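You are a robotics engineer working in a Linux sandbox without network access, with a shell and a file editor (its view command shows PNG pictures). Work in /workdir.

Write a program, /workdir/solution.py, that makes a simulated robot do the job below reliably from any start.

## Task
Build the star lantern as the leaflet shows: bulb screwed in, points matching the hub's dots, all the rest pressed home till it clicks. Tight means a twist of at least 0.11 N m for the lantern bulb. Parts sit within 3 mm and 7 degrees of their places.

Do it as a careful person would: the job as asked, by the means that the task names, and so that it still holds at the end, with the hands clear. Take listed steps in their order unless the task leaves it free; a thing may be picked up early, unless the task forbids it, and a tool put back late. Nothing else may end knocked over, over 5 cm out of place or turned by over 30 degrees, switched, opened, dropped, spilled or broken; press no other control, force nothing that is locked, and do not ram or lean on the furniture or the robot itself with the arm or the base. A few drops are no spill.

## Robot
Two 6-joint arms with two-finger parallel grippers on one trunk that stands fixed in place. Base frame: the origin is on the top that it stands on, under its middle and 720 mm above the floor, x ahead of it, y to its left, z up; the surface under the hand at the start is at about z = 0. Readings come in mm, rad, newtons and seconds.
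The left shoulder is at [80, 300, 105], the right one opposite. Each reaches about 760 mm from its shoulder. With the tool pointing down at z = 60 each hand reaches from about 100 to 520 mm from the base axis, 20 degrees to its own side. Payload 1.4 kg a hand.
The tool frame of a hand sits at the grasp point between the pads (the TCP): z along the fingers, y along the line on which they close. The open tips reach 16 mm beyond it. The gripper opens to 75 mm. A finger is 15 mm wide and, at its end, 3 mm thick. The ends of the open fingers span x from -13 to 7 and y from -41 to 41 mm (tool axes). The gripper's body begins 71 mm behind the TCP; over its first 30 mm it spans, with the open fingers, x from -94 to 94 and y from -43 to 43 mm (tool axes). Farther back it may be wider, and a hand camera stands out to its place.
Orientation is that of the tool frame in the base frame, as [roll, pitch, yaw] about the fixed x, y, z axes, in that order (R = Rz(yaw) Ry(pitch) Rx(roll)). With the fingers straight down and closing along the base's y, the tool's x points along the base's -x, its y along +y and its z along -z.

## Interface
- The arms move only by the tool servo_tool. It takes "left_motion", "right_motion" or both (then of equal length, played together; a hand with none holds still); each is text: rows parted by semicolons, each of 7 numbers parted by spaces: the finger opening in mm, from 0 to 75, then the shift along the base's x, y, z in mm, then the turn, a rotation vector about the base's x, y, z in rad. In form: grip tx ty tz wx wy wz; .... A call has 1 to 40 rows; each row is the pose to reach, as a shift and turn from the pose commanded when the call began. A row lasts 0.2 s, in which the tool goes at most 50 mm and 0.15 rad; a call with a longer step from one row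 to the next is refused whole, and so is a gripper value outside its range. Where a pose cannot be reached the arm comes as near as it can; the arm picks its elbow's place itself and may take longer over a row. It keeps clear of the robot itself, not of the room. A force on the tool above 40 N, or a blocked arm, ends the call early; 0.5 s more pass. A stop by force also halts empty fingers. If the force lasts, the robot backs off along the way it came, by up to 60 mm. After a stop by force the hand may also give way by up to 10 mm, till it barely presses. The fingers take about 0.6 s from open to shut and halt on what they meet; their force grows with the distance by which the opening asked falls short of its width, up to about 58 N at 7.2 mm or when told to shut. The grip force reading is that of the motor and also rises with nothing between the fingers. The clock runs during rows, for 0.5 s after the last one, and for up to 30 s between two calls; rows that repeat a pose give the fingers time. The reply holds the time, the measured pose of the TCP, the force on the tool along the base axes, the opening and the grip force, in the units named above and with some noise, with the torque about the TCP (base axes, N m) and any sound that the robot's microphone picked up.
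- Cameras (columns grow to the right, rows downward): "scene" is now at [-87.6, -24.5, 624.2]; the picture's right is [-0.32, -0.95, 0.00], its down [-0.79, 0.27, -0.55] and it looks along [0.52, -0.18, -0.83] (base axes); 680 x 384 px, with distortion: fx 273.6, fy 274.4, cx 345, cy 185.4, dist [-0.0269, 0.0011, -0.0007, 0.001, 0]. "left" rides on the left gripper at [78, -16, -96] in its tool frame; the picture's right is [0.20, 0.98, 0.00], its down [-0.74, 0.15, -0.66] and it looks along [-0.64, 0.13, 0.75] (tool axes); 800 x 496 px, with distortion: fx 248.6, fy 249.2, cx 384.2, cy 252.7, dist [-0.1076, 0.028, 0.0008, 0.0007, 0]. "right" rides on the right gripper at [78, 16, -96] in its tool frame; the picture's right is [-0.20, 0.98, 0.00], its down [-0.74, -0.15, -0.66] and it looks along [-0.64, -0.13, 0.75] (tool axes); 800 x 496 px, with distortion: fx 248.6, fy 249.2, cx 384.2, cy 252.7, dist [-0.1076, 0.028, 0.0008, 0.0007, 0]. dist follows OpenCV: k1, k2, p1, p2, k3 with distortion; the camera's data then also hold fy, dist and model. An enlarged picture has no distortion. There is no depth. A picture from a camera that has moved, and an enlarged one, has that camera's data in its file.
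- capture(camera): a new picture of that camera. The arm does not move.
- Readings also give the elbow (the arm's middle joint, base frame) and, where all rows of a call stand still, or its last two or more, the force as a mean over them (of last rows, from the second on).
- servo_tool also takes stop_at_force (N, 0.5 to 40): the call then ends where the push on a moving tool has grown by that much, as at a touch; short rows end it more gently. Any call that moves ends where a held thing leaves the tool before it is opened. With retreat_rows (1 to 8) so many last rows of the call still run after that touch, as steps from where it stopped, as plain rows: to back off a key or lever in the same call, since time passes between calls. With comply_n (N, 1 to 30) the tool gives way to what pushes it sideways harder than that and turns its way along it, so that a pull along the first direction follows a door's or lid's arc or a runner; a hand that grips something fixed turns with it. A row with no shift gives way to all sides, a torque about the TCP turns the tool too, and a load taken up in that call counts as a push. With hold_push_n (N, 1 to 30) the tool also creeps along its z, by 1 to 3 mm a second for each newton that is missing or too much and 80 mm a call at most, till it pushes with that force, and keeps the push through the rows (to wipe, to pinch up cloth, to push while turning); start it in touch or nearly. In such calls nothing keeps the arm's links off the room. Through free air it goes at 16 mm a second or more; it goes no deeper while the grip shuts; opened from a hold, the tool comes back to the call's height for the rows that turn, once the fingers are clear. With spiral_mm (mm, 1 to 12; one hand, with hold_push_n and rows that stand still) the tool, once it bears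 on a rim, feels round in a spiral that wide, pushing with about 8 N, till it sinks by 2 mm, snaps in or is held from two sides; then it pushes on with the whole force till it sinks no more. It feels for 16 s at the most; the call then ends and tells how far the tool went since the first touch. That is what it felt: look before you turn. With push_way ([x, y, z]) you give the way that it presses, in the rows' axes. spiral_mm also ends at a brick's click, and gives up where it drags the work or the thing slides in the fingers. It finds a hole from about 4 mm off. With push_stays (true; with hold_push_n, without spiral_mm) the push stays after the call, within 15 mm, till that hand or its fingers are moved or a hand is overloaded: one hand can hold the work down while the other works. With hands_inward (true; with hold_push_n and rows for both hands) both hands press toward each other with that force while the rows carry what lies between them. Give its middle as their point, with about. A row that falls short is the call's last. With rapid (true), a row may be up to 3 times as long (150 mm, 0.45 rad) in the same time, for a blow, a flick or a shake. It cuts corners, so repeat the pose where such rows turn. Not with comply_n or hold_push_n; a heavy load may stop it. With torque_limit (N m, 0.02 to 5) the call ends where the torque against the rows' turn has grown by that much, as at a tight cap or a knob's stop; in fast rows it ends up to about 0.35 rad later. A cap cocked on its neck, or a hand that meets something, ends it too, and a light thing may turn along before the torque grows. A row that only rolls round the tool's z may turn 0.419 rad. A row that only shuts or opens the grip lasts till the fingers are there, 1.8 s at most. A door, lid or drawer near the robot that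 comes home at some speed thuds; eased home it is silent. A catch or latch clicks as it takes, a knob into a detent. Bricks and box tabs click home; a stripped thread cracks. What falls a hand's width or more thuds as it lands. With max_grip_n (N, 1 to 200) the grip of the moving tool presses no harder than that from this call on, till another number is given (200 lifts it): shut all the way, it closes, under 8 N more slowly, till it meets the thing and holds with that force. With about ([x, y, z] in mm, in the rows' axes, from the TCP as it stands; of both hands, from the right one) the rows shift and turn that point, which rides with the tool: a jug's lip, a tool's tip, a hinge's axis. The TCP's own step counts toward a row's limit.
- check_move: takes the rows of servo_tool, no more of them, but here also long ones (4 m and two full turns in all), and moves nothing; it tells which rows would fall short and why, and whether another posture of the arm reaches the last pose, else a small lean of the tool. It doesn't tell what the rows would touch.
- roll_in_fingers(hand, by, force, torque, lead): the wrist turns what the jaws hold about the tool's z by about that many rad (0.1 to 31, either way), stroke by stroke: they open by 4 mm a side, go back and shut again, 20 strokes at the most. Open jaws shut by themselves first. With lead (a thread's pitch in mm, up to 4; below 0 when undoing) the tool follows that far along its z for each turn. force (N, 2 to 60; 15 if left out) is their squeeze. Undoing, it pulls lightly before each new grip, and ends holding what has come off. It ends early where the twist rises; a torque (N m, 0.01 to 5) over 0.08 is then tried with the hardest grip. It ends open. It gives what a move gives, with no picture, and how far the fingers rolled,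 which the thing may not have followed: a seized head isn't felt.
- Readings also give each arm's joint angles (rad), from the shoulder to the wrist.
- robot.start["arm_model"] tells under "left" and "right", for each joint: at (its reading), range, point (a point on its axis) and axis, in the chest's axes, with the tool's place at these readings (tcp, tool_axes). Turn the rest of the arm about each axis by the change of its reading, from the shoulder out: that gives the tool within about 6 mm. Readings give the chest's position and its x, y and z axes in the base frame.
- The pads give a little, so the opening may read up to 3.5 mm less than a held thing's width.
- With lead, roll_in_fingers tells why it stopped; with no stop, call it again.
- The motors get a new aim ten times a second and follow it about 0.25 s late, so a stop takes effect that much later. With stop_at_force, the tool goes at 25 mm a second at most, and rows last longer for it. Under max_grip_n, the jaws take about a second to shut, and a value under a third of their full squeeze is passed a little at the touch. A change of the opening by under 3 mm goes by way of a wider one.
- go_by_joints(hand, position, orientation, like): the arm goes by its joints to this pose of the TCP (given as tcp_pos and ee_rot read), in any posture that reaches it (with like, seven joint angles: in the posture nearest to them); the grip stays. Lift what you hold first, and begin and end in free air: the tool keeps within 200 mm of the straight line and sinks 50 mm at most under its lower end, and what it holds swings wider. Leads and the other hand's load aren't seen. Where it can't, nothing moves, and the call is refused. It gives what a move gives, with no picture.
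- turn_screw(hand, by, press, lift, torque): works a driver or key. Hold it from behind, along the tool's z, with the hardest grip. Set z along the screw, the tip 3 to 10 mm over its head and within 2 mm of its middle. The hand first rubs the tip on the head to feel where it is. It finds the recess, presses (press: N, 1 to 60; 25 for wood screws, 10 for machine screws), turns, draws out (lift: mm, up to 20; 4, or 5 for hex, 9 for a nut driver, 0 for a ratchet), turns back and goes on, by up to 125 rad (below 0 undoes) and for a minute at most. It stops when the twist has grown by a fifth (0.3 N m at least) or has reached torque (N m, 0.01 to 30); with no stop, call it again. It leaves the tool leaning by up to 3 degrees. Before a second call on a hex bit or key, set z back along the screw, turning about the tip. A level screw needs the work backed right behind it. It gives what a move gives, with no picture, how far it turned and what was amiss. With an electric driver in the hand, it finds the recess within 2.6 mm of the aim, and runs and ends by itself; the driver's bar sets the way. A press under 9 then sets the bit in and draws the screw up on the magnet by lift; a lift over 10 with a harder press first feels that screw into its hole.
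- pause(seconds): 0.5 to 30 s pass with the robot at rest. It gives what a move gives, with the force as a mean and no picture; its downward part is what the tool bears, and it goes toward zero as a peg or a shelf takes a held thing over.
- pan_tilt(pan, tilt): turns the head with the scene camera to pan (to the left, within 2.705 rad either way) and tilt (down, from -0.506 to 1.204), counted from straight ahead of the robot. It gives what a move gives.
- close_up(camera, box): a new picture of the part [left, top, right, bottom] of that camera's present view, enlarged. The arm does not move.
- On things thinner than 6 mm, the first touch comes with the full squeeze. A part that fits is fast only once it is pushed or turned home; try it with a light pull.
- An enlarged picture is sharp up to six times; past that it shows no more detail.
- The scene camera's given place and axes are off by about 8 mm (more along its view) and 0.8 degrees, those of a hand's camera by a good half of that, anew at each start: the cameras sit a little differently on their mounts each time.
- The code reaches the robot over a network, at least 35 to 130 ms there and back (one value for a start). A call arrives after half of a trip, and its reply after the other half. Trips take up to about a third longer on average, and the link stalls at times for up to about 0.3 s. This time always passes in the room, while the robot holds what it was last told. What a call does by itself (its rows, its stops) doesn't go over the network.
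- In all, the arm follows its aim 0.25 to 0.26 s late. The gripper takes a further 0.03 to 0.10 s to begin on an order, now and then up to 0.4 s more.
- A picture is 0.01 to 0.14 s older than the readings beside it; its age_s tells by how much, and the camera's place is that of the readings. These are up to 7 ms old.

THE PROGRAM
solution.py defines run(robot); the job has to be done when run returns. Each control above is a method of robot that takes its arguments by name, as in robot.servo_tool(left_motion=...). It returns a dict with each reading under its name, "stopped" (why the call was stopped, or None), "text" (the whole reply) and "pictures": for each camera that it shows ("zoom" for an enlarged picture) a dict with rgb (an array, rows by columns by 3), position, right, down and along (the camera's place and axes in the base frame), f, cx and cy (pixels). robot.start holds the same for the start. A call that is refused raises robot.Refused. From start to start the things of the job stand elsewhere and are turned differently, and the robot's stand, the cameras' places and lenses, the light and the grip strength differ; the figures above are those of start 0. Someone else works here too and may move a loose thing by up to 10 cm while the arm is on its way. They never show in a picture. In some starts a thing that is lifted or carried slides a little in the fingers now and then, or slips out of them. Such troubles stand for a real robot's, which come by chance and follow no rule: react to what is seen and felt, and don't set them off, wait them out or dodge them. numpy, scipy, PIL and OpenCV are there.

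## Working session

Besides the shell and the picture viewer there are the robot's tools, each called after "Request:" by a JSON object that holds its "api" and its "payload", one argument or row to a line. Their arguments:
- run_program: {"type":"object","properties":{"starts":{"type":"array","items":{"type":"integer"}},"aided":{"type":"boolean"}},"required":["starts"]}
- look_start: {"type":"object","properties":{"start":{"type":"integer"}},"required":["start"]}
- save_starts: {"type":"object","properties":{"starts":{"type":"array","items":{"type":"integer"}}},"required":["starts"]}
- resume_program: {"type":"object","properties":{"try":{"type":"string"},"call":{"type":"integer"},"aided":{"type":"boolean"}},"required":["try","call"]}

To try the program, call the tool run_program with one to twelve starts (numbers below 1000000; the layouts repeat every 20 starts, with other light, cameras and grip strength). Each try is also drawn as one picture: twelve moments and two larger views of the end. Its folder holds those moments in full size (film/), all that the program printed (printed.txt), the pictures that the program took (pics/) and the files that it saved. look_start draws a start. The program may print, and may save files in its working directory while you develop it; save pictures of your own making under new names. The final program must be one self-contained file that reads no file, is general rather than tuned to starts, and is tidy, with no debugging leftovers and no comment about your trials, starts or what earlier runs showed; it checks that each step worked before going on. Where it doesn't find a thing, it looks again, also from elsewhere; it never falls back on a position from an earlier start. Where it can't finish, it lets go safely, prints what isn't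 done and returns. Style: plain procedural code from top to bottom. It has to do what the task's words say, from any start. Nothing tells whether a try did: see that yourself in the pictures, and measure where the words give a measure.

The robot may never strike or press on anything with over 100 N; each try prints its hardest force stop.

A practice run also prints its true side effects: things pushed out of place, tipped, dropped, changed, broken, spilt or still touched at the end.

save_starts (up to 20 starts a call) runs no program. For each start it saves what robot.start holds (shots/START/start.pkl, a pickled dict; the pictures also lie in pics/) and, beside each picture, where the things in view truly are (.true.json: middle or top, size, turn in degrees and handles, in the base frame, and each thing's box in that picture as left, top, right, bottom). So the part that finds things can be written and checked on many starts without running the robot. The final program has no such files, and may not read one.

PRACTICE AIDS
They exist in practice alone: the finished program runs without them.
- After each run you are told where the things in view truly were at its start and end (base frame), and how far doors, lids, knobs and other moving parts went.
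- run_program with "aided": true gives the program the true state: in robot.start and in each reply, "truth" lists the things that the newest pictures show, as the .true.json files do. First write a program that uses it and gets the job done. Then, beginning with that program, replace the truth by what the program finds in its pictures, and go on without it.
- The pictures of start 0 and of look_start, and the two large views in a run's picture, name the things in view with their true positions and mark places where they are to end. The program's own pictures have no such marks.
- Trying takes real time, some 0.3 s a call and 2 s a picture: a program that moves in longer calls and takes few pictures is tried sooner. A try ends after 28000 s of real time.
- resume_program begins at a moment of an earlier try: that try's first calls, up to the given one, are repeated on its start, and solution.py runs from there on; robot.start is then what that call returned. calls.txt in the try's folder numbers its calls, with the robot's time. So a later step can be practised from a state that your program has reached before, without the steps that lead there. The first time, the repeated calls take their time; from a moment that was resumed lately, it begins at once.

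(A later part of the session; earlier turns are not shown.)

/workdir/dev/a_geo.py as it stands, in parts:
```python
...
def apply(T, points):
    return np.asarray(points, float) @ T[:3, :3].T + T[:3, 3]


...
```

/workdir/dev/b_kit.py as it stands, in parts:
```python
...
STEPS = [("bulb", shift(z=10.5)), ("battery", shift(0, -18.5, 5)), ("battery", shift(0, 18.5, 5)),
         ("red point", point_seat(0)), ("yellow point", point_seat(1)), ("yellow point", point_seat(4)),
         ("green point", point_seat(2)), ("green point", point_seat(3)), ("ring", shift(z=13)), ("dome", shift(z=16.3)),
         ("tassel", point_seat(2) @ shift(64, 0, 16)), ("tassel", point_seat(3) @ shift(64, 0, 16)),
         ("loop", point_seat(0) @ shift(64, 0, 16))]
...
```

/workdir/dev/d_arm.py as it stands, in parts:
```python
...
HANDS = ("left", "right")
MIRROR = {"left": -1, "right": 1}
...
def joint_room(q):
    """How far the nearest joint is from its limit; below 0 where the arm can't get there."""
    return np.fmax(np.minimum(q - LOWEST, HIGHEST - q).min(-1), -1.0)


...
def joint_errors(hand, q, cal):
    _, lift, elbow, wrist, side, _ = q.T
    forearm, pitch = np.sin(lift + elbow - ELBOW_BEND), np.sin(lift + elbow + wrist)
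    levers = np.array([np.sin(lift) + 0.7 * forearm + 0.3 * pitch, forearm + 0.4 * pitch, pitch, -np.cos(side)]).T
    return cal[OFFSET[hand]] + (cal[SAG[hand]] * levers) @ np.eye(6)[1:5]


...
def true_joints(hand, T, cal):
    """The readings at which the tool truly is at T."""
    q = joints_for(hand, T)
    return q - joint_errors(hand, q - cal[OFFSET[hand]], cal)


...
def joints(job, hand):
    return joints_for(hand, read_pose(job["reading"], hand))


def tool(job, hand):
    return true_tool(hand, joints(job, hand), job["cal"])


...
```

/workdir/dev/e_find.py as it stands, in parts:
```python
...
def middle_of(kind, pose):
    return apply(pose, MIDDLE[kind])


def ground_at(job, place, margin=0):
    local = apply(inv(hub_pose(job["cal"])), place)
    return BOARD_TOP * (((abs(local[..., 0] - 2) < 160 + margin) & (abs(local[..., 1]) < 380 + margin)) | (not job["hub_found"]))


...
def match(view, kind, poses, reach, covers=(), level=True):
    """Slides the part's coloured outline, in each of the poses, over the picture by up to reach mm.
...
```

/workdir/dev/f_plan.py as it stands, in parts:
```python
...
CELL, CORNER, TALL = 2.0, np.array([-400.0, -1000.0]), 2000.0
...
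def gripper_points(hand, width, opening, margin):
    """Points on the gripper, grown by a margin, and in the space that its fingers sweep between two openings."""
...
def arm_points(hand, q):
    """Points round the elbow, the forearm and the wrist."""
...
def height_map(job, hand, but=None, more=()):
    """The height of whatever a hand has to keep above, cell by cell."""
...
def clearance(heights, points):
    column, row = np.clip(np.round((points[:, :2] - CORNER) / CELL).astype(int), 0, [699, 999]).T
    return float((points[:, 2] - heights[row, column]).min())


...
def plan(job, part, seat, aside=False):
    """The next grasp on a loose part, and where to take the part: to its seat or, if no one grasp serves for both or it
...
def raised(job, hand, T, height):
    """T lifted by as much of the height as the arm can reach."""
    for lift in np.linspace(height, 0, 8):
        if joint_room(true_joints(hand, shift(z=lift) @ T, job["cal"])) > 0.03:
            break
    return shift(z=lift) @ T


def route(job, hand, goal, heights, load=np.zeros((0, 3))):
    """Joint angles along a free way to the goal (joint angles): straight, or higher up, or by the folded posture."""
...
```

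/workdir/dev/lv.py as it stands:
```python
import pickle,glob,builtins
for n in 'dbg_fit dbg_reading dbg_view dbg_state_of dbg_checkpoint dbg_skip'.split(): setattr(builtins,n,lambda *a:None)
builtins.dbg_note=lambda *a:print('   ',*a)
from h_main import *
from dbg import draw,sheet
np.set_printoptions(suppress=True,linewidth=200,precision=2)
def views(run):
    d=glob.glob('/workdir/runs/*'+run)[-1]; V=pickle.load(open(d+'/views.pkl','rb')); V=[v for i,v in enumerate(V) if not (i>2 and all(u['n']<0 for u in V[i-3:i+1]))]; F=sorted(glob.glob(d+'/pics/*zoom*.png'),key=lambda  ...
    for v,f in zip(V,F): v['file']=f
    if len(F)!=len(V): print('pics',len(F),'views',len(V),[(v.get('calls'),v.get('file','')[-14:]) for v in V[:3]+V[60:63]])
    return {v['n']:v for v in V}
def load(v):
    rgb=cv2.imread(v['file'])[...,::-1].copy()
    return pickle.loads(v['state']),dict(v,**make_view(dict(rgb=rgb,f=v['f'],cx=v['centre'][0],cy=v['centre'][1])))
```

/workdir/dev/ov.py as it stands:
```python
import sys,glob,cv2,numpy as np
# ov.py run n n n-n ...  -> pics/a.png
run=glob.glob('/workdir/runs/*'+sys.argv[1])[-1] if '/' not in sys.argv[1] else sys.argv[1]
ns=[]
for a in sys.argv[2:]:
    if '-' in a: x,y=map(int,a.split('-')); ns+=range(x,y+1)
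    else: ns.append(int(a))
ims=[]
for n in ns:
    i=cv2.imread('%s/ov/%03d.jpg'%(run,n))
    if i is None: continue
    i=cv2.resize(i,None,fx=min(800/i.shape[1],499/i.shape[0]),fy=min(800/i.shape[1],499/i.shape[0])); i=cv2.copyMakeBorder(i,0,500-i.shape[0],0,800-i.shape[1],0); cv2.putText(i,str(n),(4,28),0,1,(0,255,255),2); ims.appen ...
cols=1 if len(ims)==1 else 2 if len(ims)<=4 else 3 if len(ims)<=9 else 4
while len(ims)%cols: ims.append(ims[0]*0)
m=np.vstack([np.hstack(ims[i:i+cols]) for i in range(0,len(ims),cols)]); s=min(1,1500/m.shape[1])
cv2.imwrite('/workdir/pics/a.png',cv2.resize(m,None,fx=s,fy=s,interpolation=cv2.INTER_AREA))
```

```bash
cd /workdir/dev; grep -E "^\[22[0-9] " /workdir/runs/023_start55/log.txt | grep -v guess | cut -c1-330; grep -E "^ *2(19|2[0-7])\b" /workdir/runs/023_start55/calls.txt | cut -c1-260; grep -E "^\[(20[4-9]|24[0-9]|25[01]) " /workdir/runs/023_start36/log.txt | cut -c1-200; python3 ov.py 023_start36 64 65 73-76
```

```text
[221 326s p81] late [ 0.001  0.024 -0.046 -0.112  0.007  0.011]
[222 326s p81] TEXT None right hand out of reach, approached as far as the arm can: row 2 (row 2: joint 4 at its end (1 is at the shoulder); short by 5.0 mm and 0.035 rad) [0.3, 0.5, 0.7] [7.6, 5.6, 1.0]
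[222 327s p81] PLAN battery left (12, 0, 0, -30) 0 5.5 True [371. -83.  14.] [0. 0. 1.]
[223 327s p81] TEXT None right hand out of reach, approached as far as the arm can: row 1 (row 1: joint 4 at its end (1 is at the shoulder); short by 11.0 mm and 0.017 rad) [0.2, -0.1, 1.0] [4.7, 3.8, -1.4]
[223 328s p81] no way right [-1.2        -0.25        1.75        1.35        1.57079633  0.        ] False
[223 328s p81] PLAN battery left (12, 0, 0, -30) 0 5.5 True [371. -83.  14.] [0. 0. 1.]
[224 328s p81] TEXT None right hand out of reach, approached as far as the arm can: row 1 (row 1: joint 4 at its end (1 is at the shoulder); short by 10.0 mm and 0.017 rad) [0.0, 0.4, -0.5] [-4.3, -2.1, -5.4]
[224 329s p81] no way right [-1.2        -0.25        1.75        1.35        1.57079633  0.        ] False
[224 329s p81] PLAN battery left (12, 0, 0, -30) 0 5.5 True [371. -83.  14.] [0. 0. 1.]
[226 336s p81] late [-0.186  0.012 -0.029 -0.002 -0.145 -0.184]
[229 342s p82] seen from above battery [1.3 1.4 0.1] [0.5 0.5 0. ] 1.973375585759849 0
219 317.8 s close_up
220 322.1 s servo_tool
221 325.9 s servo_tool
222 326.9 s servo_tool
223 327.9 s servo_tool
224 328.9 s servo_tool
225 332.8 s servo_tool
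226 336.4 s servo_tool
227 337.6 s servo_tool
[204 290s p64] moved, off by [ 0.5  0.5 -1.7] [0.1 0.1 0. ]
[205 290s p65] approach 12 quality 0.75 off [ 1.6 -1.1 -0.1]
[208 292s p65] moved, off by [ 2.4 -1.4  9.6] [-0.5 -0.3  0.4]
[209 294s p65] PLAN battery left (12, 0, 0, 90) 0 21.1 False [363.  47.  15.] [-1.  0.  0.]
[242 331s p73] moved, off by [ 0.2 -0.2  3.5] [-0.4  0.2  0.2]
[243 331s p74] approach 0 quality 0.82 off [-2.7  0.1  3.3]
[246 333s p74] moved, off by [ 1.2 -0.3  4. ] [-0.4  0.4  0.5]
[247 333s p75] approach 0 quality 0.81 off [-2.6  0.8  3.2]
[250 336s p75] moved, off by [ 0.6 -0.1  4. ] [-0.3  0.3  0.6]
[251 336s p76] approach 0 quality 0.80 off [-2.6  0.7  3.1]
```

View /workdir/pics/a.png

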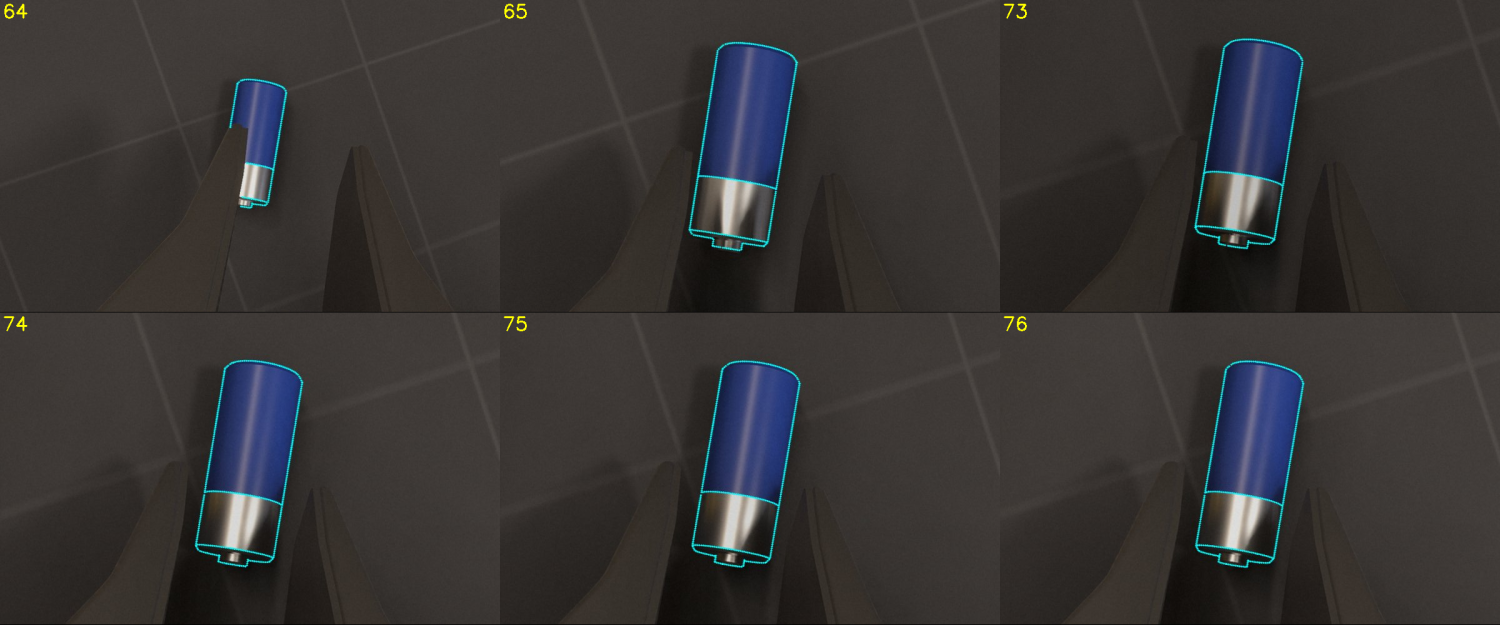

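```bash
cd /workdir/dev; ./r <<'EOF'
from lv import *
V=views('023_start36')
for n in (65,74,85,95,104,105):
    job,view=load(V[n])
    part=[p for p in job['parts'] if p['kind']=='battery' and p['state']=='loose'][0]
    T=tool(job,'left'); q=joints(job,'left'); H=height_map(job,'left',part)
    P=gripper_points('left',18,18,1); W=apply(T,P)
    c,r=np.clip(np.round((W[:,:2]-CORNER)/CELL).astype(int),0,[699,999]).T
    cl=W[:,2]-H[r,c]; 
    body=P[:,2]<-50
    print(n,T[:3,3],T[:3,2],T[:3,0],q,'tips %.1f'%cl[~body].min(),'body %.1f'%cl[body].min(),P[body][cl[body].argmin()],W[body][cl[body].argmin()], 'arm',clearance(H,arm_points('left',q)), job['reading']['left_ft_force'])
    print('     truth',[t['centre'] for t in view['truth'] if 'battery' in t['name']], middle_of('battery',part['pose']))
print([(p['kind'],middle_of(p['kind'],p['pose']).round()) for p in job['parts'] if p['state']=='loose'])
V=views('023_start55')
for n in (81,82): 
    job,view=load(V[n]); print(joints(job,'right'),job['reading']['right_joint angles'],job['right']['lead'])
part=[p for p in job['parts'] if p['kind']=='battery' and p['state']=='loose'][0]
job,view=load(V[81]); job['parts']=[p for p in job['parts'] if p['state']!='held']
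part=[p for p in job['parts'] if p['kind']=='battery' and p['state']=='loose']; print([p['pose'][:3,3] for p in part])
part=max(part,key=lambda p:p['pose'][1,3])
w=plan(job,part,STEPS[2][1]); g=w['pick']; above=raised(job,'right',g['goal'],55); goal=true_joints('right',above,job['cal'])
print(g['hand'],g['key'],goal,joint_room(goal)); print(np.array(route(job,'right',goal,height_map(job,'right'))))
EOF
```

```text
65 [317.13  31.48  36.25] [-0.34 -0.57 -0.75] [-0.37 -0.65  0.66] [-0.4   0.51  1.83  0.88  0.86  1.44] tips 11.2 body 15.2 [-96. -45. -69.] [415.17 110.52  24.24] arm 66.978488902828 [7.3, -1.9, -1.2]
     truth [[320.0, 21.0, 15.0], [383.0, -119.0, 30.0]] [307.93  16.27  15.35]
74 [374.2   73.79  29.14] [-0.33 -0.58 -0.75] [-0.37 -0.65  0.66] [-0.24  0.68  1.58  1.08  0.87  1.26] tips 4.1 body 8.0 [-96. -45. -69.] [471.24 154.02  16.95] arm 59.57279175899154 [1.7, 0.5, 4.4]
     truth [[377.0, 65.0, 15.0], [383.0, -119.0, 30.0]] [365.56  59.2   15.11]
85 [358.17  50.03  31.92] [ 0.58  0.33 -0.75] [0.66 0.36 0.66] [-1.06  0.52  1.84  0.78  2.3  -1.53] tips 6.9 body 10.4 [-96.  45. -69.] [277.61 -46.69  19.44] arm 62.247457532779535 [-0.7, -1.8, 7.4]
     truth [[379.0, 65.0, 15.0], [383.0, -119.0, 30.0]] [370.94  58.26  16.26]
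95 [296.02 134.95  37.94] [-0.35 -0.59 -0.72] [-0.35 -0.63  0.69] [-0.11  0.44  1.99  1.06  0.89  1.07] tips 13.0 body 12.3 [-96. -45. -69.] [393.3  214.07  21.25] arm 62.51194187464354 [-1.0, -0.8, 2.8]
     truth [[297.0, 123.0, 15.0], [383.0, -119.0, 30.0]] [287.06 119.6   15.58]
104 [277.84 112.67  29.87] [ 0.61  0.35 -0.71] [0.62 0.35 0.7 ] [-1.22  0.3   2.22  0.78  2.33 -1.28] tips 5.2 body 11.4 [-96.  45. -69.] [198.91  15.55  11.44] arm 60.63359877418418 [-2.8, -2.0, 6.9]
     truth [[298.0, 124.0, 15.0], [383.0, -119.0, 30.0]] [291.75 119.75  16.36]
105 [277.93 112.8   27.47] [ 0.57  0.33 -0.75] [0.65 0.37 0.66] [-1.21  0.28  2.23  0.77  2.28 -1.32] tips 2.5 body 15.0 [-96.  45. -69.] [198.27  15.33  15.02] arm 65.75898745950836 [-1.6, -3.2, 0.2]
     truth [[298.0, 124.0, 15.0], [383.0, -119.0, 30.0]] [292.42 120.21  16.09]
[('dome', array([ 262., -277.,   39.])), ('ring', array([ 398., -294.,   18.])), ('tassel', array([ 385., -525.,   11.])), ('loop', array([ 260., -438.,   30.])), ('battery', array([292., 120.,  16.])), ('yellow point', array([448.,  24.,  22.])), ('yellow point', array([234., 177.,  22.])), ('tassel', array([167., -43.,  10.])), ('red point', array([556., 136.,  19.])), ('green point', array([515., 244.,  22.])), ('green point', array([131., -25.,  13.]))]
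[0.4  0.29 1.64 1.15 1.56 1.83] [0.401, 0.284, 0.0, 1.639, 1.15, 1.557, 1.826] [ 0.   -0.01 -0.01  0.01  0.01  0.  ]
[-1.22 -0.25  1.75  1.34  1.55 -0.01] [-1.222, -0.253, 0.0, 1.745, 1.339, 1.548, -0.01] [ 0.01 -0.01  0.01  0.01  0.02  0.01]
[array([ 371.06, -119.7 ,   13.46]), array([491.01, -36.11,   9.03])]
right (12, 0, 0, 0) [ 0.63  0.93  0.65  1.48  1.57 -1.98] 0.05050549226572443
[[ 0.63  0.93  0.65  1.48  1.57 -1.98]]
```

```bash
cd /workdir/dev; ./r <<'EOF'
from lv import *
import re
for d in sorted(glob.glob('/workdir/runs/0[12][0935]_start*')):
    if int(d.split('/')[-1][:3])<19: continue
    V={v['n']:v for v in pickle.load(open(d+'/views.pkl','rb'))}
    last=''
    for l in open(d+'/log.txt'):
        if 'PLAN' in l: plan_=l.split('PLAN')[1][:45]
        if 'moved, off' in l: last=l.split('off by')[1].split(']')[0]
        m=re.match(r'\[\d+ \d+s p(\d+)\] approach (\d+) ',l)
        if m:
            v=V[int(m.group(1))]; job=pickle.loads(v['state']); hand=v['camera']; T=tool(job,hand)
            W=apply(T,[[-94,y,-71] for y in (-43,0,43)]); cl=(W[:,2]-ground_at(job,W)).min()
            W2=apply(T,[[x,16*MIRROR[hand]+y,z] for x,z in ((94,-82),(112,-100)) for y in (-25,25)]); c2=(W2[:,2]-ground_at(job,W2)).min()
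            if cl<24 or c2<20: print(d[-11:],m.group(1),m.group(2),plan_.strip(),'back %.0f cam %.0f'%(cl,c2),last, job['reading'][hand+'_ft_force'][2])
EOF
```

```text
019_start13 164 0 tassel right (13.7, 0, 180, -12) 8 11.0 True back 22 cam 51  [ 0.2 -1.9  2.7 0.9
019_start13 165 0 tassel right (13.7, 0, 180, -12) 8 11.0 True back 19 cam 53  [ 0.7 -1.1  2.6 4.9
019_start13 166 0 tassel right (13.7, 0, 180, -12) 8 11.0 True back 20 cam 50  [ 1.1 -0.5  2.4 3.4
/019_start2 166 0 tassel left (13.7, 0, 180, -12) 8 11.5 True back 23 cam 32  [ 1.1 -0.7  2.5 2.7
/019_start7 169 0 tassel right (13.7, 0, 180, -12) 8 13.5 True back 17 cam 59  [ 0.4 -1.1  0.4 0.6
/019_start7 170 0 tassel right (13.7, 0, 180, -12) 8 13.5 True back 18 cam 59  [-1.4  0.3 -0.4 0.8
020_start10 225 18 tassel right (13.7, 0, 180, 0) 8 9.8 True [ back 23 cam 74  [ 0.2  0.  -0.7 2.9
020_start10 226 0 tassel right (13.7, 0, 180, 0) 8 9.8 True [ back 15 cam 66  [ 0.1 -0.3  0.8 3.1
020_start12 168 0 tassel right (13.7, 0, 0, 12) -8 11.1 True [ back 22 cam 75  [0.  1.5 1.9 2.8
020_start19 225 0 tassel right (13.7, 90, 0, -27) 0 14.7 True back 19 cam 147  [ 1.3 -0.2  0.2 5.2
020_start21 84 0 red point right (54, 0, 0, 33) 0 11.2 False back 19 cam 140  [-1.6  0.2  1.4 0.9
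020_start28 204 0 tassel right (13.7, 90, 0, -27) 0 18.2 True back 21 cam 144  [0.3 0.2 1.1 1.3
020_start28 221 0 tassel right (13.7, 90, 0, -27) 0 23.0 True back 13 cam 143  [-0.1  0.5  1.2 1.6
023_start26 147 0 yellow point left (32, 0, 180, -40) 0 27.7 F back 131 cam 13  [-0.3 -0.8  0.2 0.4
023_start36 65 12 battery left (12, 0, 0, -50) 0 16.2 True [37 back 18 cam 151  [ 0.5  0.5 -1.7 -1.2
023_start36 73 12 battery left (12, 0, 0, -50) 0 16.1 True [37 back 12 cam 147  [-1.1 -1.1 -4.8 -1.2
023_start36 74 0 battery left (12, 0, 0, -50) 0 16.1 True [37 back 11 cam 144  [ 0.2 -0.2  3.5 4.4
023_start36 75 0 battery left (12, 0, 0, -50) 0 16.1 True [37 back 10 cam 143  [ 1.2 -0.3  4.  6.4
023_start36 76 0 battery left (12, 0, 0, -50) 0 16.1 True [37 back 11 cam 143  [ 0.6 -0.1  4.  7.1
023_start36 84 12 battery left (12, 0, 0, -50) 0 16.2 True [37 back 20 cam 154  [ 0.   0.6 -0.2 1.3
023_start36 85 0 battery left (12, 0, 0, -50) 0 16.2 True [37 back 13 cam 147  [2.  0.2 5.  7.4
023_start36 86 0 battery left (12, 0, 0, -50) 0 16.2 True [37 back 13 cam 147  [ 0.8 -1.1  5.4 6.2
023_start36 87 0 battery left (12, 0, 0, -50) 0 16.2 True [37 back 14 cam 147  [ 0.2 -0.7  5.6 6.8
023_start36 95 13 battery left (12, 0, 0, -50) 0 16.1 True [37 back 15 cam 153  [ 0.2  0.3 -0.1 2.8
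023_start36 104 0 battery left (12, 0, 0, -50) 0 15.8 True [37 back 14 cam 145  [1.3 1.6 3.9 6.9
023_start36 105 0 battery left (12, 0, 0, -50) 0 15.8 True [37 back 18 cam 142  [0.3 1.1 0.9 0.2
023_start43 159 0 tassel right (13.7, 90, 0, 18) 0 12.4 True [ back 134 cam -3  [0.2 0.2 1.5 0.1
023_start43 160 0 tassel right (13.7, 90, 0, 18) 0 12.4 True [ back 134 cam -2  [ 1.2 -1.2  1.1 0.1
023_start51 210 0 tassel right (13.7, 0, 180, 0) -8 9.6 True [ back 14 cam 47  [-1.   1.8  3.7 1.5
023_start51 211 0 tassel right (13.7, 0, 180, 0) -8 9.6 True [ back 15 cam 46  [-0.6  1.   2.8 2.2
023_start62 163 0 tassel right (13.7, 0, 180, -12) 8 12.3 True back 24 cam 54  [ 0.8  0.8 -0.3 5.3
025_start26 89 0 yellow point left (54, 0, 180, -43) 0 17.4 F back 132 cam 11  [-0.4  1.6 -0.3 0.7
025_start26 90 0 yellow point left (54, 0, 180, -43) 0 17.4 F back 129 cam 4  [-0.1  0.9 -3.6 0.2
025_start46 90 0 yellow point left (54, 0, 180, -43) 0 19.8 F back 129 cam -5  [ 0.5 -0.9 -2.7 0.0
025_start46 91 0 yellow point left (54, 0, 180, -43) 0 19.8 F back 132 cam 4  [-0.3  0.  -0.3 -1.6
/025_start6 91 22 yellow point left (54, 0, 180, -43) 0 17.3 F back 150 cam 18  [ 0.3  1.5 -1.9 0.5
/025_start6 92 0 yellow point left (54, 0, 180, -43) 0 17.3 F back 130 cam -1  [-2.  -0.5 -2.8 -0.2
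/025_start6 93 0 yellow point left (54, 0, 180, -43) 0 17.3 F back 132 cam 4  [-1.5 -1.2 -0.2 -0.5
```

```bash
cd /workdir/dev; ./r <<'EOF'
from lv import *
for d in sorted(glob.glob('/workdir/runs/023_start*')):
    V=[v for v in pickle.load(open(d+'/views.pkl','rb')) if v['n']>0]
    job=pickle.loads(V[-1]['state'])
    out=[]
    for h in HANDS:
        Q=np.array([v['joints'] for v in V if v['camera']==h]); i=Q[:,3].argmax()
        out.append('%s off4 %.3f max4 %.2f q6 %.2f'%(h,joint_errors(h,Q[i],job['cal'])[3],Q[i,3],Q[i,5]))
    print(d[-7:],*out)
EOF
grep -h "late" /workdir/runs/0{19,20,23}_start*/log.txt | awk '{s=0; gsub(/[\[\]]/," "); for(i=5;i<=NF;i++){v=$i<0?-$i:$i; if(v>s)s=v}; if(s>0.055)print}' | head -20
```

```text
start14 left off4 0.053 max4 1.44 q6 -1.83 right off4 -0.099 max4 1.45 q6 0.98
start17 left off4 0.017 max4 1.45 q6 0.75 right off4 -0.041 max4 1.45 q6 1.73
start21 left off4 0.050 max4 1.44 q6 0.01 right off4 -0.042 max4 1.50 q6 -1.73
start26 left off4 -0.024 max4 1.44 q6 -0.58 right off4 -0.002 max4 1.47 q6 1.93
start36 left off4 0.022 max4 1.47 q6 -0.97 right off4 0.076 max4 1.37 q6 1.47
start40 left off4 0.058 max4 1.40 q6 0.32 right off4 0.053 max4 1.42 q6 -1.76
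start43 left off4 0.064 max4 1.40 q6 0.06 right off4 0.045 max4 1.37 q6 -0.45
start45 left off4 0.002 max4 1.45 q6 0.78 right off4 0.047 max4 1.43 q6 0.01
start51 left off4 0.027 max4 1.44 q6 -1.06 right off4 0.034 max4 1.41 q6 0.41
start55 left off4 0.047 max4 1.43 q6 1.56 right off4 0.058 max4 1.47 q6 -0.66
start62 left off4 0.025 max4 1.49 q6 -0.40 right off4 0.001 max4 1.44 q6 1.00
_start9 left off4 0.007 max4 1.39 q6 0.01 right off4 0.042 max4 1.45 q6 1.45
 36 32s p26  late   0.013  0.077 -0.157  0.055 -0.016 -0.001 
 366 467s p132  late  -0.003  0.028 -0.064  0.038  0.003  0.004 
 230 332s p86  late   0.007  0.031 -0.064  0.025 -0.007 -0.011 
 33 32s p22  late   0.002  0.034 -0.067  0.057 -0.001  0.004 
 377 540s p115  late  -0.001  0.042 -0.081  0.048 -0.001  0.    
 188 270s p69  late   0.001  0.038 -0.076  0.047  0.001  0.009 
 272 367s p97  late  -0.006  0.04  -0.07   0.027  0.009  0.005 
 310 428s p103  late  -0.002  0.027 -0.056  0.035 -0.001 -0.005 
 116 123s p70  late  -0.005 -0.046  0.084 -0.032 -0.005 -0.003 
 26 22s p18  late  -0.004  0.027 -0.056  0.034 -0.003 -0.005 
 30 27s p20  late   0.011  0.041 -0.095  0.064 -0.009  0.001 
 218 315s p72  late   0.005  0.071 -0.137  0.076  0.015 -0.011 
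 265 390s p96  late   0.001  0.031 -0.057  0.014 -0.02  -0.008 
 221 326s p81  late   0.001  0.024 -0.046 -0.112  0.007  0.011 
 226 336s p81  late  -0.186  0.012 -0.029 -0.002 -0.145 -0.184 
 262 358s p92  late   0.002  0.038 -0.061  0.033  0.007 -0.004 
```

```bash
cd /workdir/dev; ls; wc -l a_geo.py b_kit.py c_vis.py d_arm.py e_find.py f_plan.py g_skills.py g2_mount.py h_main.py hooks.py; cat build.py; cat a_geo.py b_kit.py
```

```text
T_hanging loop.pkl
T_lantern bulb.pkl
T_lantern dome.pkl
T_locking ring.pkl
T_red star point.pkl
T_short battery.pkl
T_tassel.pkl
T_yellow star point.pkl
_t.py
a_geo.py
ana_fric.py
b_kit.py
build.py
c_vis.py
d_arm.py
dbg.py
e1.py
e10.py
e2.py
e3.py
e4.py
e5.py
e6.py
e7.py
e8.py
e9.py
e_find.py
edit.py
err2.pkl
f_plan.py
fit_arm.py
fit_fing.py
fit_hub.py
fit_parts.py
g2_mount.py
g_skills.py
h_main.py
hooks.py
hubfit.pkl
lv.py
m.py
mont.py
old1
old2
ov.py
r
rep.sh
seg.sh
sf.py
shapes.py
t1.py
t_err.py
t_err2.py
t_find.py
t_fing.py
t_maps.py
t_move.py
t_ortho.py
t_plan.py
t_seat.py
t_shape.py
t_tas.py
truth.py
x1.py
x2.py
x3.py
x4.py
xl.py
xlib.py
   144 a_geo.py
   144 b_kit.py
   187 c_vis.py
   304 d_arm.py
   230 e_find.py
   345 f_plan.py
   382 g_skills.py
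   348 g2_mount.py
   126 h_main.py
    88 hooks.py
  2298 total
import sys,re
# build.py final | build.py dev [extra.py]
src=''
for f in 'a_geo b_kit c_vis d_arm e_find f_plan g_skills g2_mount h_main'.split():
    t=open('/workdir/dev/%s.py'%f).read()
    t=re.sub(r'^from [a-h]2?_\w+ import \*\n','',t,flags=re.M)
    src+=t.strip('\n')+'\n\n\n'
if sys.argv[1]=='final':
    src=re.sub(r'^ *dbg_\w+\(.*\n','',src,flags=re.M)
else:
    src+=open('/workdir/dev/hooks.py').read()
    for f in sys.argv[2:]: src+='\n'+open(f).read()
open('/workdir/solution.py','w').write(src.rstrip('\n')+'\n')
compile(src,'solution.py','exec')
import functools
import math

import cv2
import numpy as np
from scipy.spatial.transform import Rotation

cv2.setNumThreads(1)


# ---------------------------------------------------------------- frames (4 x 4, mm and rad)

UP = np.array([0.0, 0.0, 1.0])


def frame(place=(0, 0, 0), turn=(0, 0, 0)):
    T = np.eye(4)
    T[:3, :3] = Rotation.from_rotvec(np.array(turn, float)).as_matrix()
    T[:3, 3] = place
    return T


def shift(x=0.0, y=0.0, z=0.0):
    T = np.eye(4)
    T[:3, 3] = x, y, z
    return T


def spin(axis, degrees):
    i, j = {"x": (1, 2), "y": (2, 0), "z": (0, 1)}[axis]
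    c, s = math.cos(math.radians(degrees)), math.sin(math.radians(degrees))
    T = np.eye(4)
    T[i, i], T[i, j], T[j, i], T[j, j] = c, -s, s, c
    return T


def inv(T):
    U = np.eye(4)
    U[:3, :3] = T[:3, :3].T
    U[:3, 3] = -T[:3, :3].T @ T[:3, 3]
    return U


def apply(T, points):
    return np.asarray(points, float) @ T[:3, :3].T + T[:3, 3]


def turn_of(T):
    return Rotation.from_matrix(T[:3, :3]).as_rotvec()


def norm(v):
    return float(np.linalg.norm(v))


def unit(v):
    return v / (np.linalg.norm(v, axis=-1, keepdims=True) + 1e-12)


def angle(a, b):
    return math.degrees(math.acos(np.clip(unit(np.asarray(a, float)) @ unit(np.asarray(b, float)), -1, 1)))


def yaw_of(T):
    return math.degrees(math.atan2(T[1, 0], T[0, 0]))


def wrap(degrees, period=360.0):
    return (degrees + period / 2) % period - period / 2


def turn_between(a, b):
    """The smallest turn, as a rotation vector, that takes direction a to direction b."""
    return unit(np.cross(a, b)) * math.radians(angle(a, b))


def turned(T, turn, about):
    return frame(about, turn) @ shift(*-np.asarray(about, float)) @ T


# ---------------------------------------------------------------- meshes

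ANY, WHITE, GOLD, RED, GREEN, PINK, BLUE, DARK, METAL, WOOD = range(10)


def loft(rings, colours, sharp=None):
    """Quads between rings of equal length. The rings run anticlockwise about the way in which the outer skin goes."""
    rings = np.array(rings, float)
    m, n = rings.shape[:2]
    index = np.arange(m * n).reshape(m, n)
    ahead = np.roll(index, -1, 1)
    quads = np.stack([index[:-1], ahead[:-1], ahead[1:], index[1:]], -1).reshape(-1, 4)
    face = np.arange((m - 1) * n).reshape(m - 1, n)
    across = np.stack([index[1:-1], ahead[1:-1], face[1:], face[:-1]], -1).reshape(-1, 4)
    along = np.stack([index[1:], index[:-1], face, np.roll(face, 1, 1)], -1).reshape(-1, 4)
    creases = np.isin(np.repeat(np.arange(1, m - 1), n), range(m) if sharp is None else sharp)
    return dict(points=rings.reshape(-1, 3), quads=quads, colour=np.repeat(np.broadcast_to(colours, m - 1), n),
                edges=np.vstack([across, along]), crease=np.r_[creases, np.full(len(along), n <= 6)])


def lathe(profile, colours, sharp=None, n=24, at=np.eye(4)):
    a = np.arange(n) * 2 * np.pi / n
    return loft([apply(at, np.c_[r * np.cos(a), r * np.sin(a), np.full(n, z)]) for r, z in profile], colours, sharp)


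def level(outline, z):
    return np.c_[outline, np.full(len(outline), z)]


def prism(outline, low, high, colour, sharp=None):
    middle = np.broadcast_to(np.mean(outline, 0), np.shape(outline))
    return loft([level(middle, low), level(outline, low), level(outline, high), level(middle, high)], colour, sharp)


def oblong(x0, x1, half):
    return np.array([[x0, -half], [x1, -half], [x1, half], [x0, half]], float)


def disc(x, y, z, r, colour, around):
    return lathe([(r + 0.3, z + 0.02), (r, z + 0.03), (0, z + 0.04)], [around, colour], n=12, at=shift(x, y))


def wire(a, b, r, colour):
    a, b = np.array(a, float), np.array(b, float)
    at = frame(a, turn_between([0, 0, 1], b - a))
    return lathe([(r, z) for z in np.linspace(0, norm(b - a), 2 + int(abs(b[2] - a[2]) / 3))], colour, [], 8, at)


def moved(mesh, T):
    return dict(mesh, points=apply(T, mesh["points"]))


def join(*pieces):
    points, quads, edges, p, q = [], [], [], 0, 0
    for piece in pieces:
        points.append(piece["points"])
        quads.append(piece["quads"] + p)
        edges.append(piece["edges"] + [p, p, q, q])
        p, q = p + len(piece["points"]), q + len(piece["quads"])
    return dict(points=np.vstack(points), quads=np.vstack(quads), edges=np.vstack(edges),
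                colour=np.concatenate([piece["colour"] for piece in pieces]),
                crease=np.concatenate([piece["crease"] for piece in pieces]))


from a_geo import *
# ---------------------------------------------------------------- the kit
# The hub's frame lies under its middle on the board, x toward the red side. A point's frame lies under the middle of
# its broad end, x toward its tip. A tassel's and the loop's lie under the square hole, x away from the star.

BOARD_TOP = 9.0
FAR_WALL, SIDE_WALL = 372.0, 640.0
LEAFLET, SHIRT = (174.0, -524.0, -98.0), (178.0, -30.0, 175.0)  # behind the board: near edge, right end, left end
SIDE_COLOURS = (RED, GOLD, GREEN, GREEN, GOLD)


def hub_mesh():
    corners = np.radians(36 + 72 * np.arange(5))
    pieces = [prism(61.8 * np.c_[np.cos(corners), np.sin(corners)], 0.7, 5, WHITE),
              lathe([(32, 5), (32, 19.6), (29, 19.6), (29, 5)], WHITE, n=32),
              lathe([(7, 5), (7, 18.3), (5.7, 18.3), (5.7, 5)], METAL, n=16)]
    for s in (-1, 1):
        pieces.append(lathe([(8.7, 5), (8.7, 14.9), (6.3, 14.9), (6.3, 5)], WHITE, n=20, at=shift(y=18.5 * s)))
        for k, colour in enumerate(SIDE_COLOURS):
            pieces.append(moved(disc(45, 22.5 * s, 5.3, 3.55, colour, WHITE), spin("z", 72 * k)))
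            pieces.append(lathe([(3, 5), (3, 11.9), (2, 12.8), (0, 12.8)], WHITE, [2], 10, spin("z", 72 * k) @ shift(41.5, 8 * s)))
    return join(*pieces)


def point_mesh(colour):
    rim = np.array([[0, -27], [13.5, -27], [73.7, -4.9], [73.7, 4.9], [13.5, 27], [0, 27]], float)
    trim = level(rim + 0.36 * np.array([[-1, -1], [0, -1], [1, -1], [1, 1], [0, 1], [-1, 1]]), 15.75)
    apex, ridge = [14, 0, 25.2], [54, 0, 16]
    roof = loft(np.linspace(level(np.array([rim[0], rim[1], ridge[:2], rim[4], rim[5]]), 15.6), np.tile([14, 0, 24.7], (5, 1)), 5), colour)
    roof["crease"][:] = False
    pieces = [prism(rim, 0.1, 15.6, colour, [1]), prism(oblong(-17.5, 0, 16.15), 5.3, 10.85, colour), roof]
    pieces += [disc(-9.4, y, 10.85, 3.3, DARK, colour) for y in (-8, 8)]
    pieces += [wire(trim[k], trim[k - 1], 1, GOLD) for k in range(6)]
    pieces += [wire(trim[k], apex, 1, GOLD) for k in (0, 1, 4, 5)] + [wire(apex, ridge, 1, GOLD)]
    if colour != GOLD:
        pieces.append(loft([level(oblong(64 - half, 64 + half, half), z) for half, z in ((2.5, 15.6), (2.5, 20.6), (1.6, 21.6), (0, 21.6))],
                           GOLD, [2]))
    return join(*pieces)


def eye_mesh():
    outer, inner = oblong(-6.85, 6.85, 6.85), oblong(-2.8, 2.8, 2.8)
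    between = (outer + inner) / 2
    return loft([level(between, 0.4), level(outer, 0.4), level(outer, 9.5), level(inner, 9.5), level(inner, 0.4),
                 level(between, 0.4)], GOLD)


TASSEL_AXIS = shift(z=-4.3) @ spin("y", 90)


def tassel_mesh():
    body = [(0, 14), (4, 14), (6.9, 16), (6.9, 23.3), (6.2, 23.3), (6.2, 26.8), (6, 26.8), (9.8, 37.9), (12.4, 65), (0, 65)]
    return join(eye_mesh(), prism(oblong(6.85, 17.8, 1.85), 1.2, 4.2, GOLD, []),
                lathe(body, [PINK] * 3 + [GOLD] * 3 + [PINK] * 3, [3, 6, 8], 16, TASSEL_AXIS))


def loop_mesh():
    hoop = [(10, 0.8), (12.1, 0.8), (12.1, 3.7), (8.4, 3.7), (8.4, 0.8), (10, 0.8)]
    return join(eye_mesh(), lathe(hoop, GOLD, at=shift(17.5)))


def finger_mesh(gap):
    """Both fingers in the tool's frame, up to where they meet the gripper's body."""
    pieces = []
    for s in (1, -1):
        rings = []
        for z, back, front, thick, inset in ((-58, -75, 8.5, 27, 3), (-40, -51, 8.4, 16.9, 1.6), (-12, -26.5, 7.6, 6.3, 0),
                                             (15, -6.2, 7, 2.2, 0), (16, -4.2, 5, 1.9, 0)):
            section = (np.array([[back, inset], [front, inset], [front, thick], [back, inset + 1.5]]) + [0, gap / 2 + 0.2]) * [1, s]
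            rings.append(level(section[::s], z))
        pieces.append(loft(rings + [np.tile(rings[-1].mean(0), (4, 1))], DARK))
        pieces[-1]["crease"][:] = False
    return join(*pieces)


def board_mesh():
    """The board with the pins round the hub, its cups and its posts, in the hub's frame."""
    pieces = [prism(oblong(-158, 162, 380), -BOARD_TOP, 0, DARK)]
    for k in range(5):
        pieces += [lathe([(3.1, 0), (3.1, 4.8), (0, 4.8)], WOOD, n=8, at=spin("z", 72 * k) @ shift(53.5, y)) for y in (-32, 32)]
    pieces += [lathe([(10, 0), (10, high), (0, high)], WOOD, n=12, at=shift(110, y)) for y, high in ((-190, 12), (-255, 8), (-320, 8))]
    pieces += [moved(prism(oblong(-6, 6, 6), 0, 19, WOOD), shift(-70, y)) for y in (-200, -265)]
    pieces.append(moved(prism(oblong(-17, 17, 6), 0, 15, WOOD), shift(-107, -330)))
    return join(*pieces)


def leaflet_mesh():
    near, right, left = LEAFLET
    ys = np.linspace(left, right, 9)
    section = np.c_[np.repeat([0, 2], len(ys)), np.r_[ys, ys[::-1]]]
    return loft([level(section + [near + 0.36 * z, 0], z) for z in np.linspace(25, 266, 7)], WHITE)


HUB, BOARD, LEAFLET_SHEET = hub_mesh(), board_mesh(), leaflet_mesh()
MESH = {
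    "hub": HUB,
    "bulb": lathe([(0, 0), (2.9, 0), (5, 1.7), (5, 10), (6, 10), (9, 11.8), (9, 25.9), (7.5, 31), (4, 34), (0, 34)],
                  [METAL] * 3 + [WHITE] * 6, [3, 8]),
    "battery": lathe([(0, 0), (5.5, 0), (6, 0.6), (6, 19.6), (6, 27.65), (5.5, 28.3), (2.2, 28.3), (2.2, 29.5), (0, 29.5)],
                     [BLUE] * 3 + [METAL] * 5, [3, 4, 5]),
    "red point": point_mesh(RED),
    "yellow point": point_mesh(GOLD),
    "green point": point_mesh(GREEN),
    "ring": lathe([(40, 0.6), (49.2, 0.6), (49.2, 2.4), (35.6, 2.4), (35.6, 19.4), (32.2, 19.4), (32.2, 0.6), (40, 0.6)],
                  GOLD, [2, 4, 5], 32),
    "dome": join(lathe([(0, 0), (39, 0), (39, 27.2), (36.9, 33.6), (27, 40), (16, 44), (0, 45)], WHITE, [], 32),
                 lathe([(8.7, 43), (8.7, 55.4), (4.7, 59.5), (0, 59.5)], RED, [], 16)),
    "tassel": tassel_mesh(),
    "loop": loop_mesh(),
}
# For fitting edges; those of the bulb's glass are often in deep shade.
EDGES = dict(MESH, bulb=dict(MESH["bulb"], colour=np.full(len(MESH["bulb"]["colour"]), METAL)))
MIDDLE = {kind: (mesh["points"].min(0) + mesh["points"].max(0)) / 2 for kind, mesh in MESH.items()}
RADIUS = {kind: np.linalg.norm(mesh["points"] - MIDDLE[kind], axis=1).max() for kind, mesh in MESH.items()}
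ROUND = ("bulb", "battery", "ring", "dome")


def point_seat(side):
    return spin("z", 72 * side) @ shift(50.8)


# The leaflet's steps in their order, each with its seat in the hub's frame.
STEPS = [("bulb", shift(z=10.5)), ("battery", shift(0, -18.5, 5)), ("battery", shift(0, 18.5, 5)),
         ("red point", point_seat(0)), ("yellow point", point_seat(1)), ("yellow point", point_seat(4)),
         ("green point", point_seat(2)), ("green point", point_seat(3)), ("ring", shift(z=13)), ("dome", shift(z=16.3)),
         ("tassel", point_seat(2) @ shift(64, 0, 16)), ("tassel", point_seat(3) @ shift(64, 0, 16)),
         ("loop", point_seat(0) @ shift(64, 0, 16))]


def resting(kind, attitude):
    """The pose of a part that lies so turned on the level z = 0, with its middle over the origin."""
    x, y, _ = apply(attitude, MIDDLE[kind])
    return shift(-x, -y, -apply(attitude, MESH[kind]["points"])[:, 2].min()) @ attitude


def ways_to_lie(kind):
    """The poses in which a part may be found: for each attitude a list of them, every 20 degrees round."""
    attitudes = [np.eye(4)]
    if kind == "tassel":
        attitudes = [spin("y", -5) @ spin("x", roll) for roll in (0, 70, -70, 180)] + [spin("y", 90)]
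    elif kind in ("bulb", "battery"):
        attitudes.append(spin("y", 90))
    return [[resting(kind, spin("z", yaw) @ attitude) for yaw in (range(0, 360, 20) if kind not in ROUND or attitude[2, 2] < 0.5 else [0])]
            for attitude in attitudes]
```

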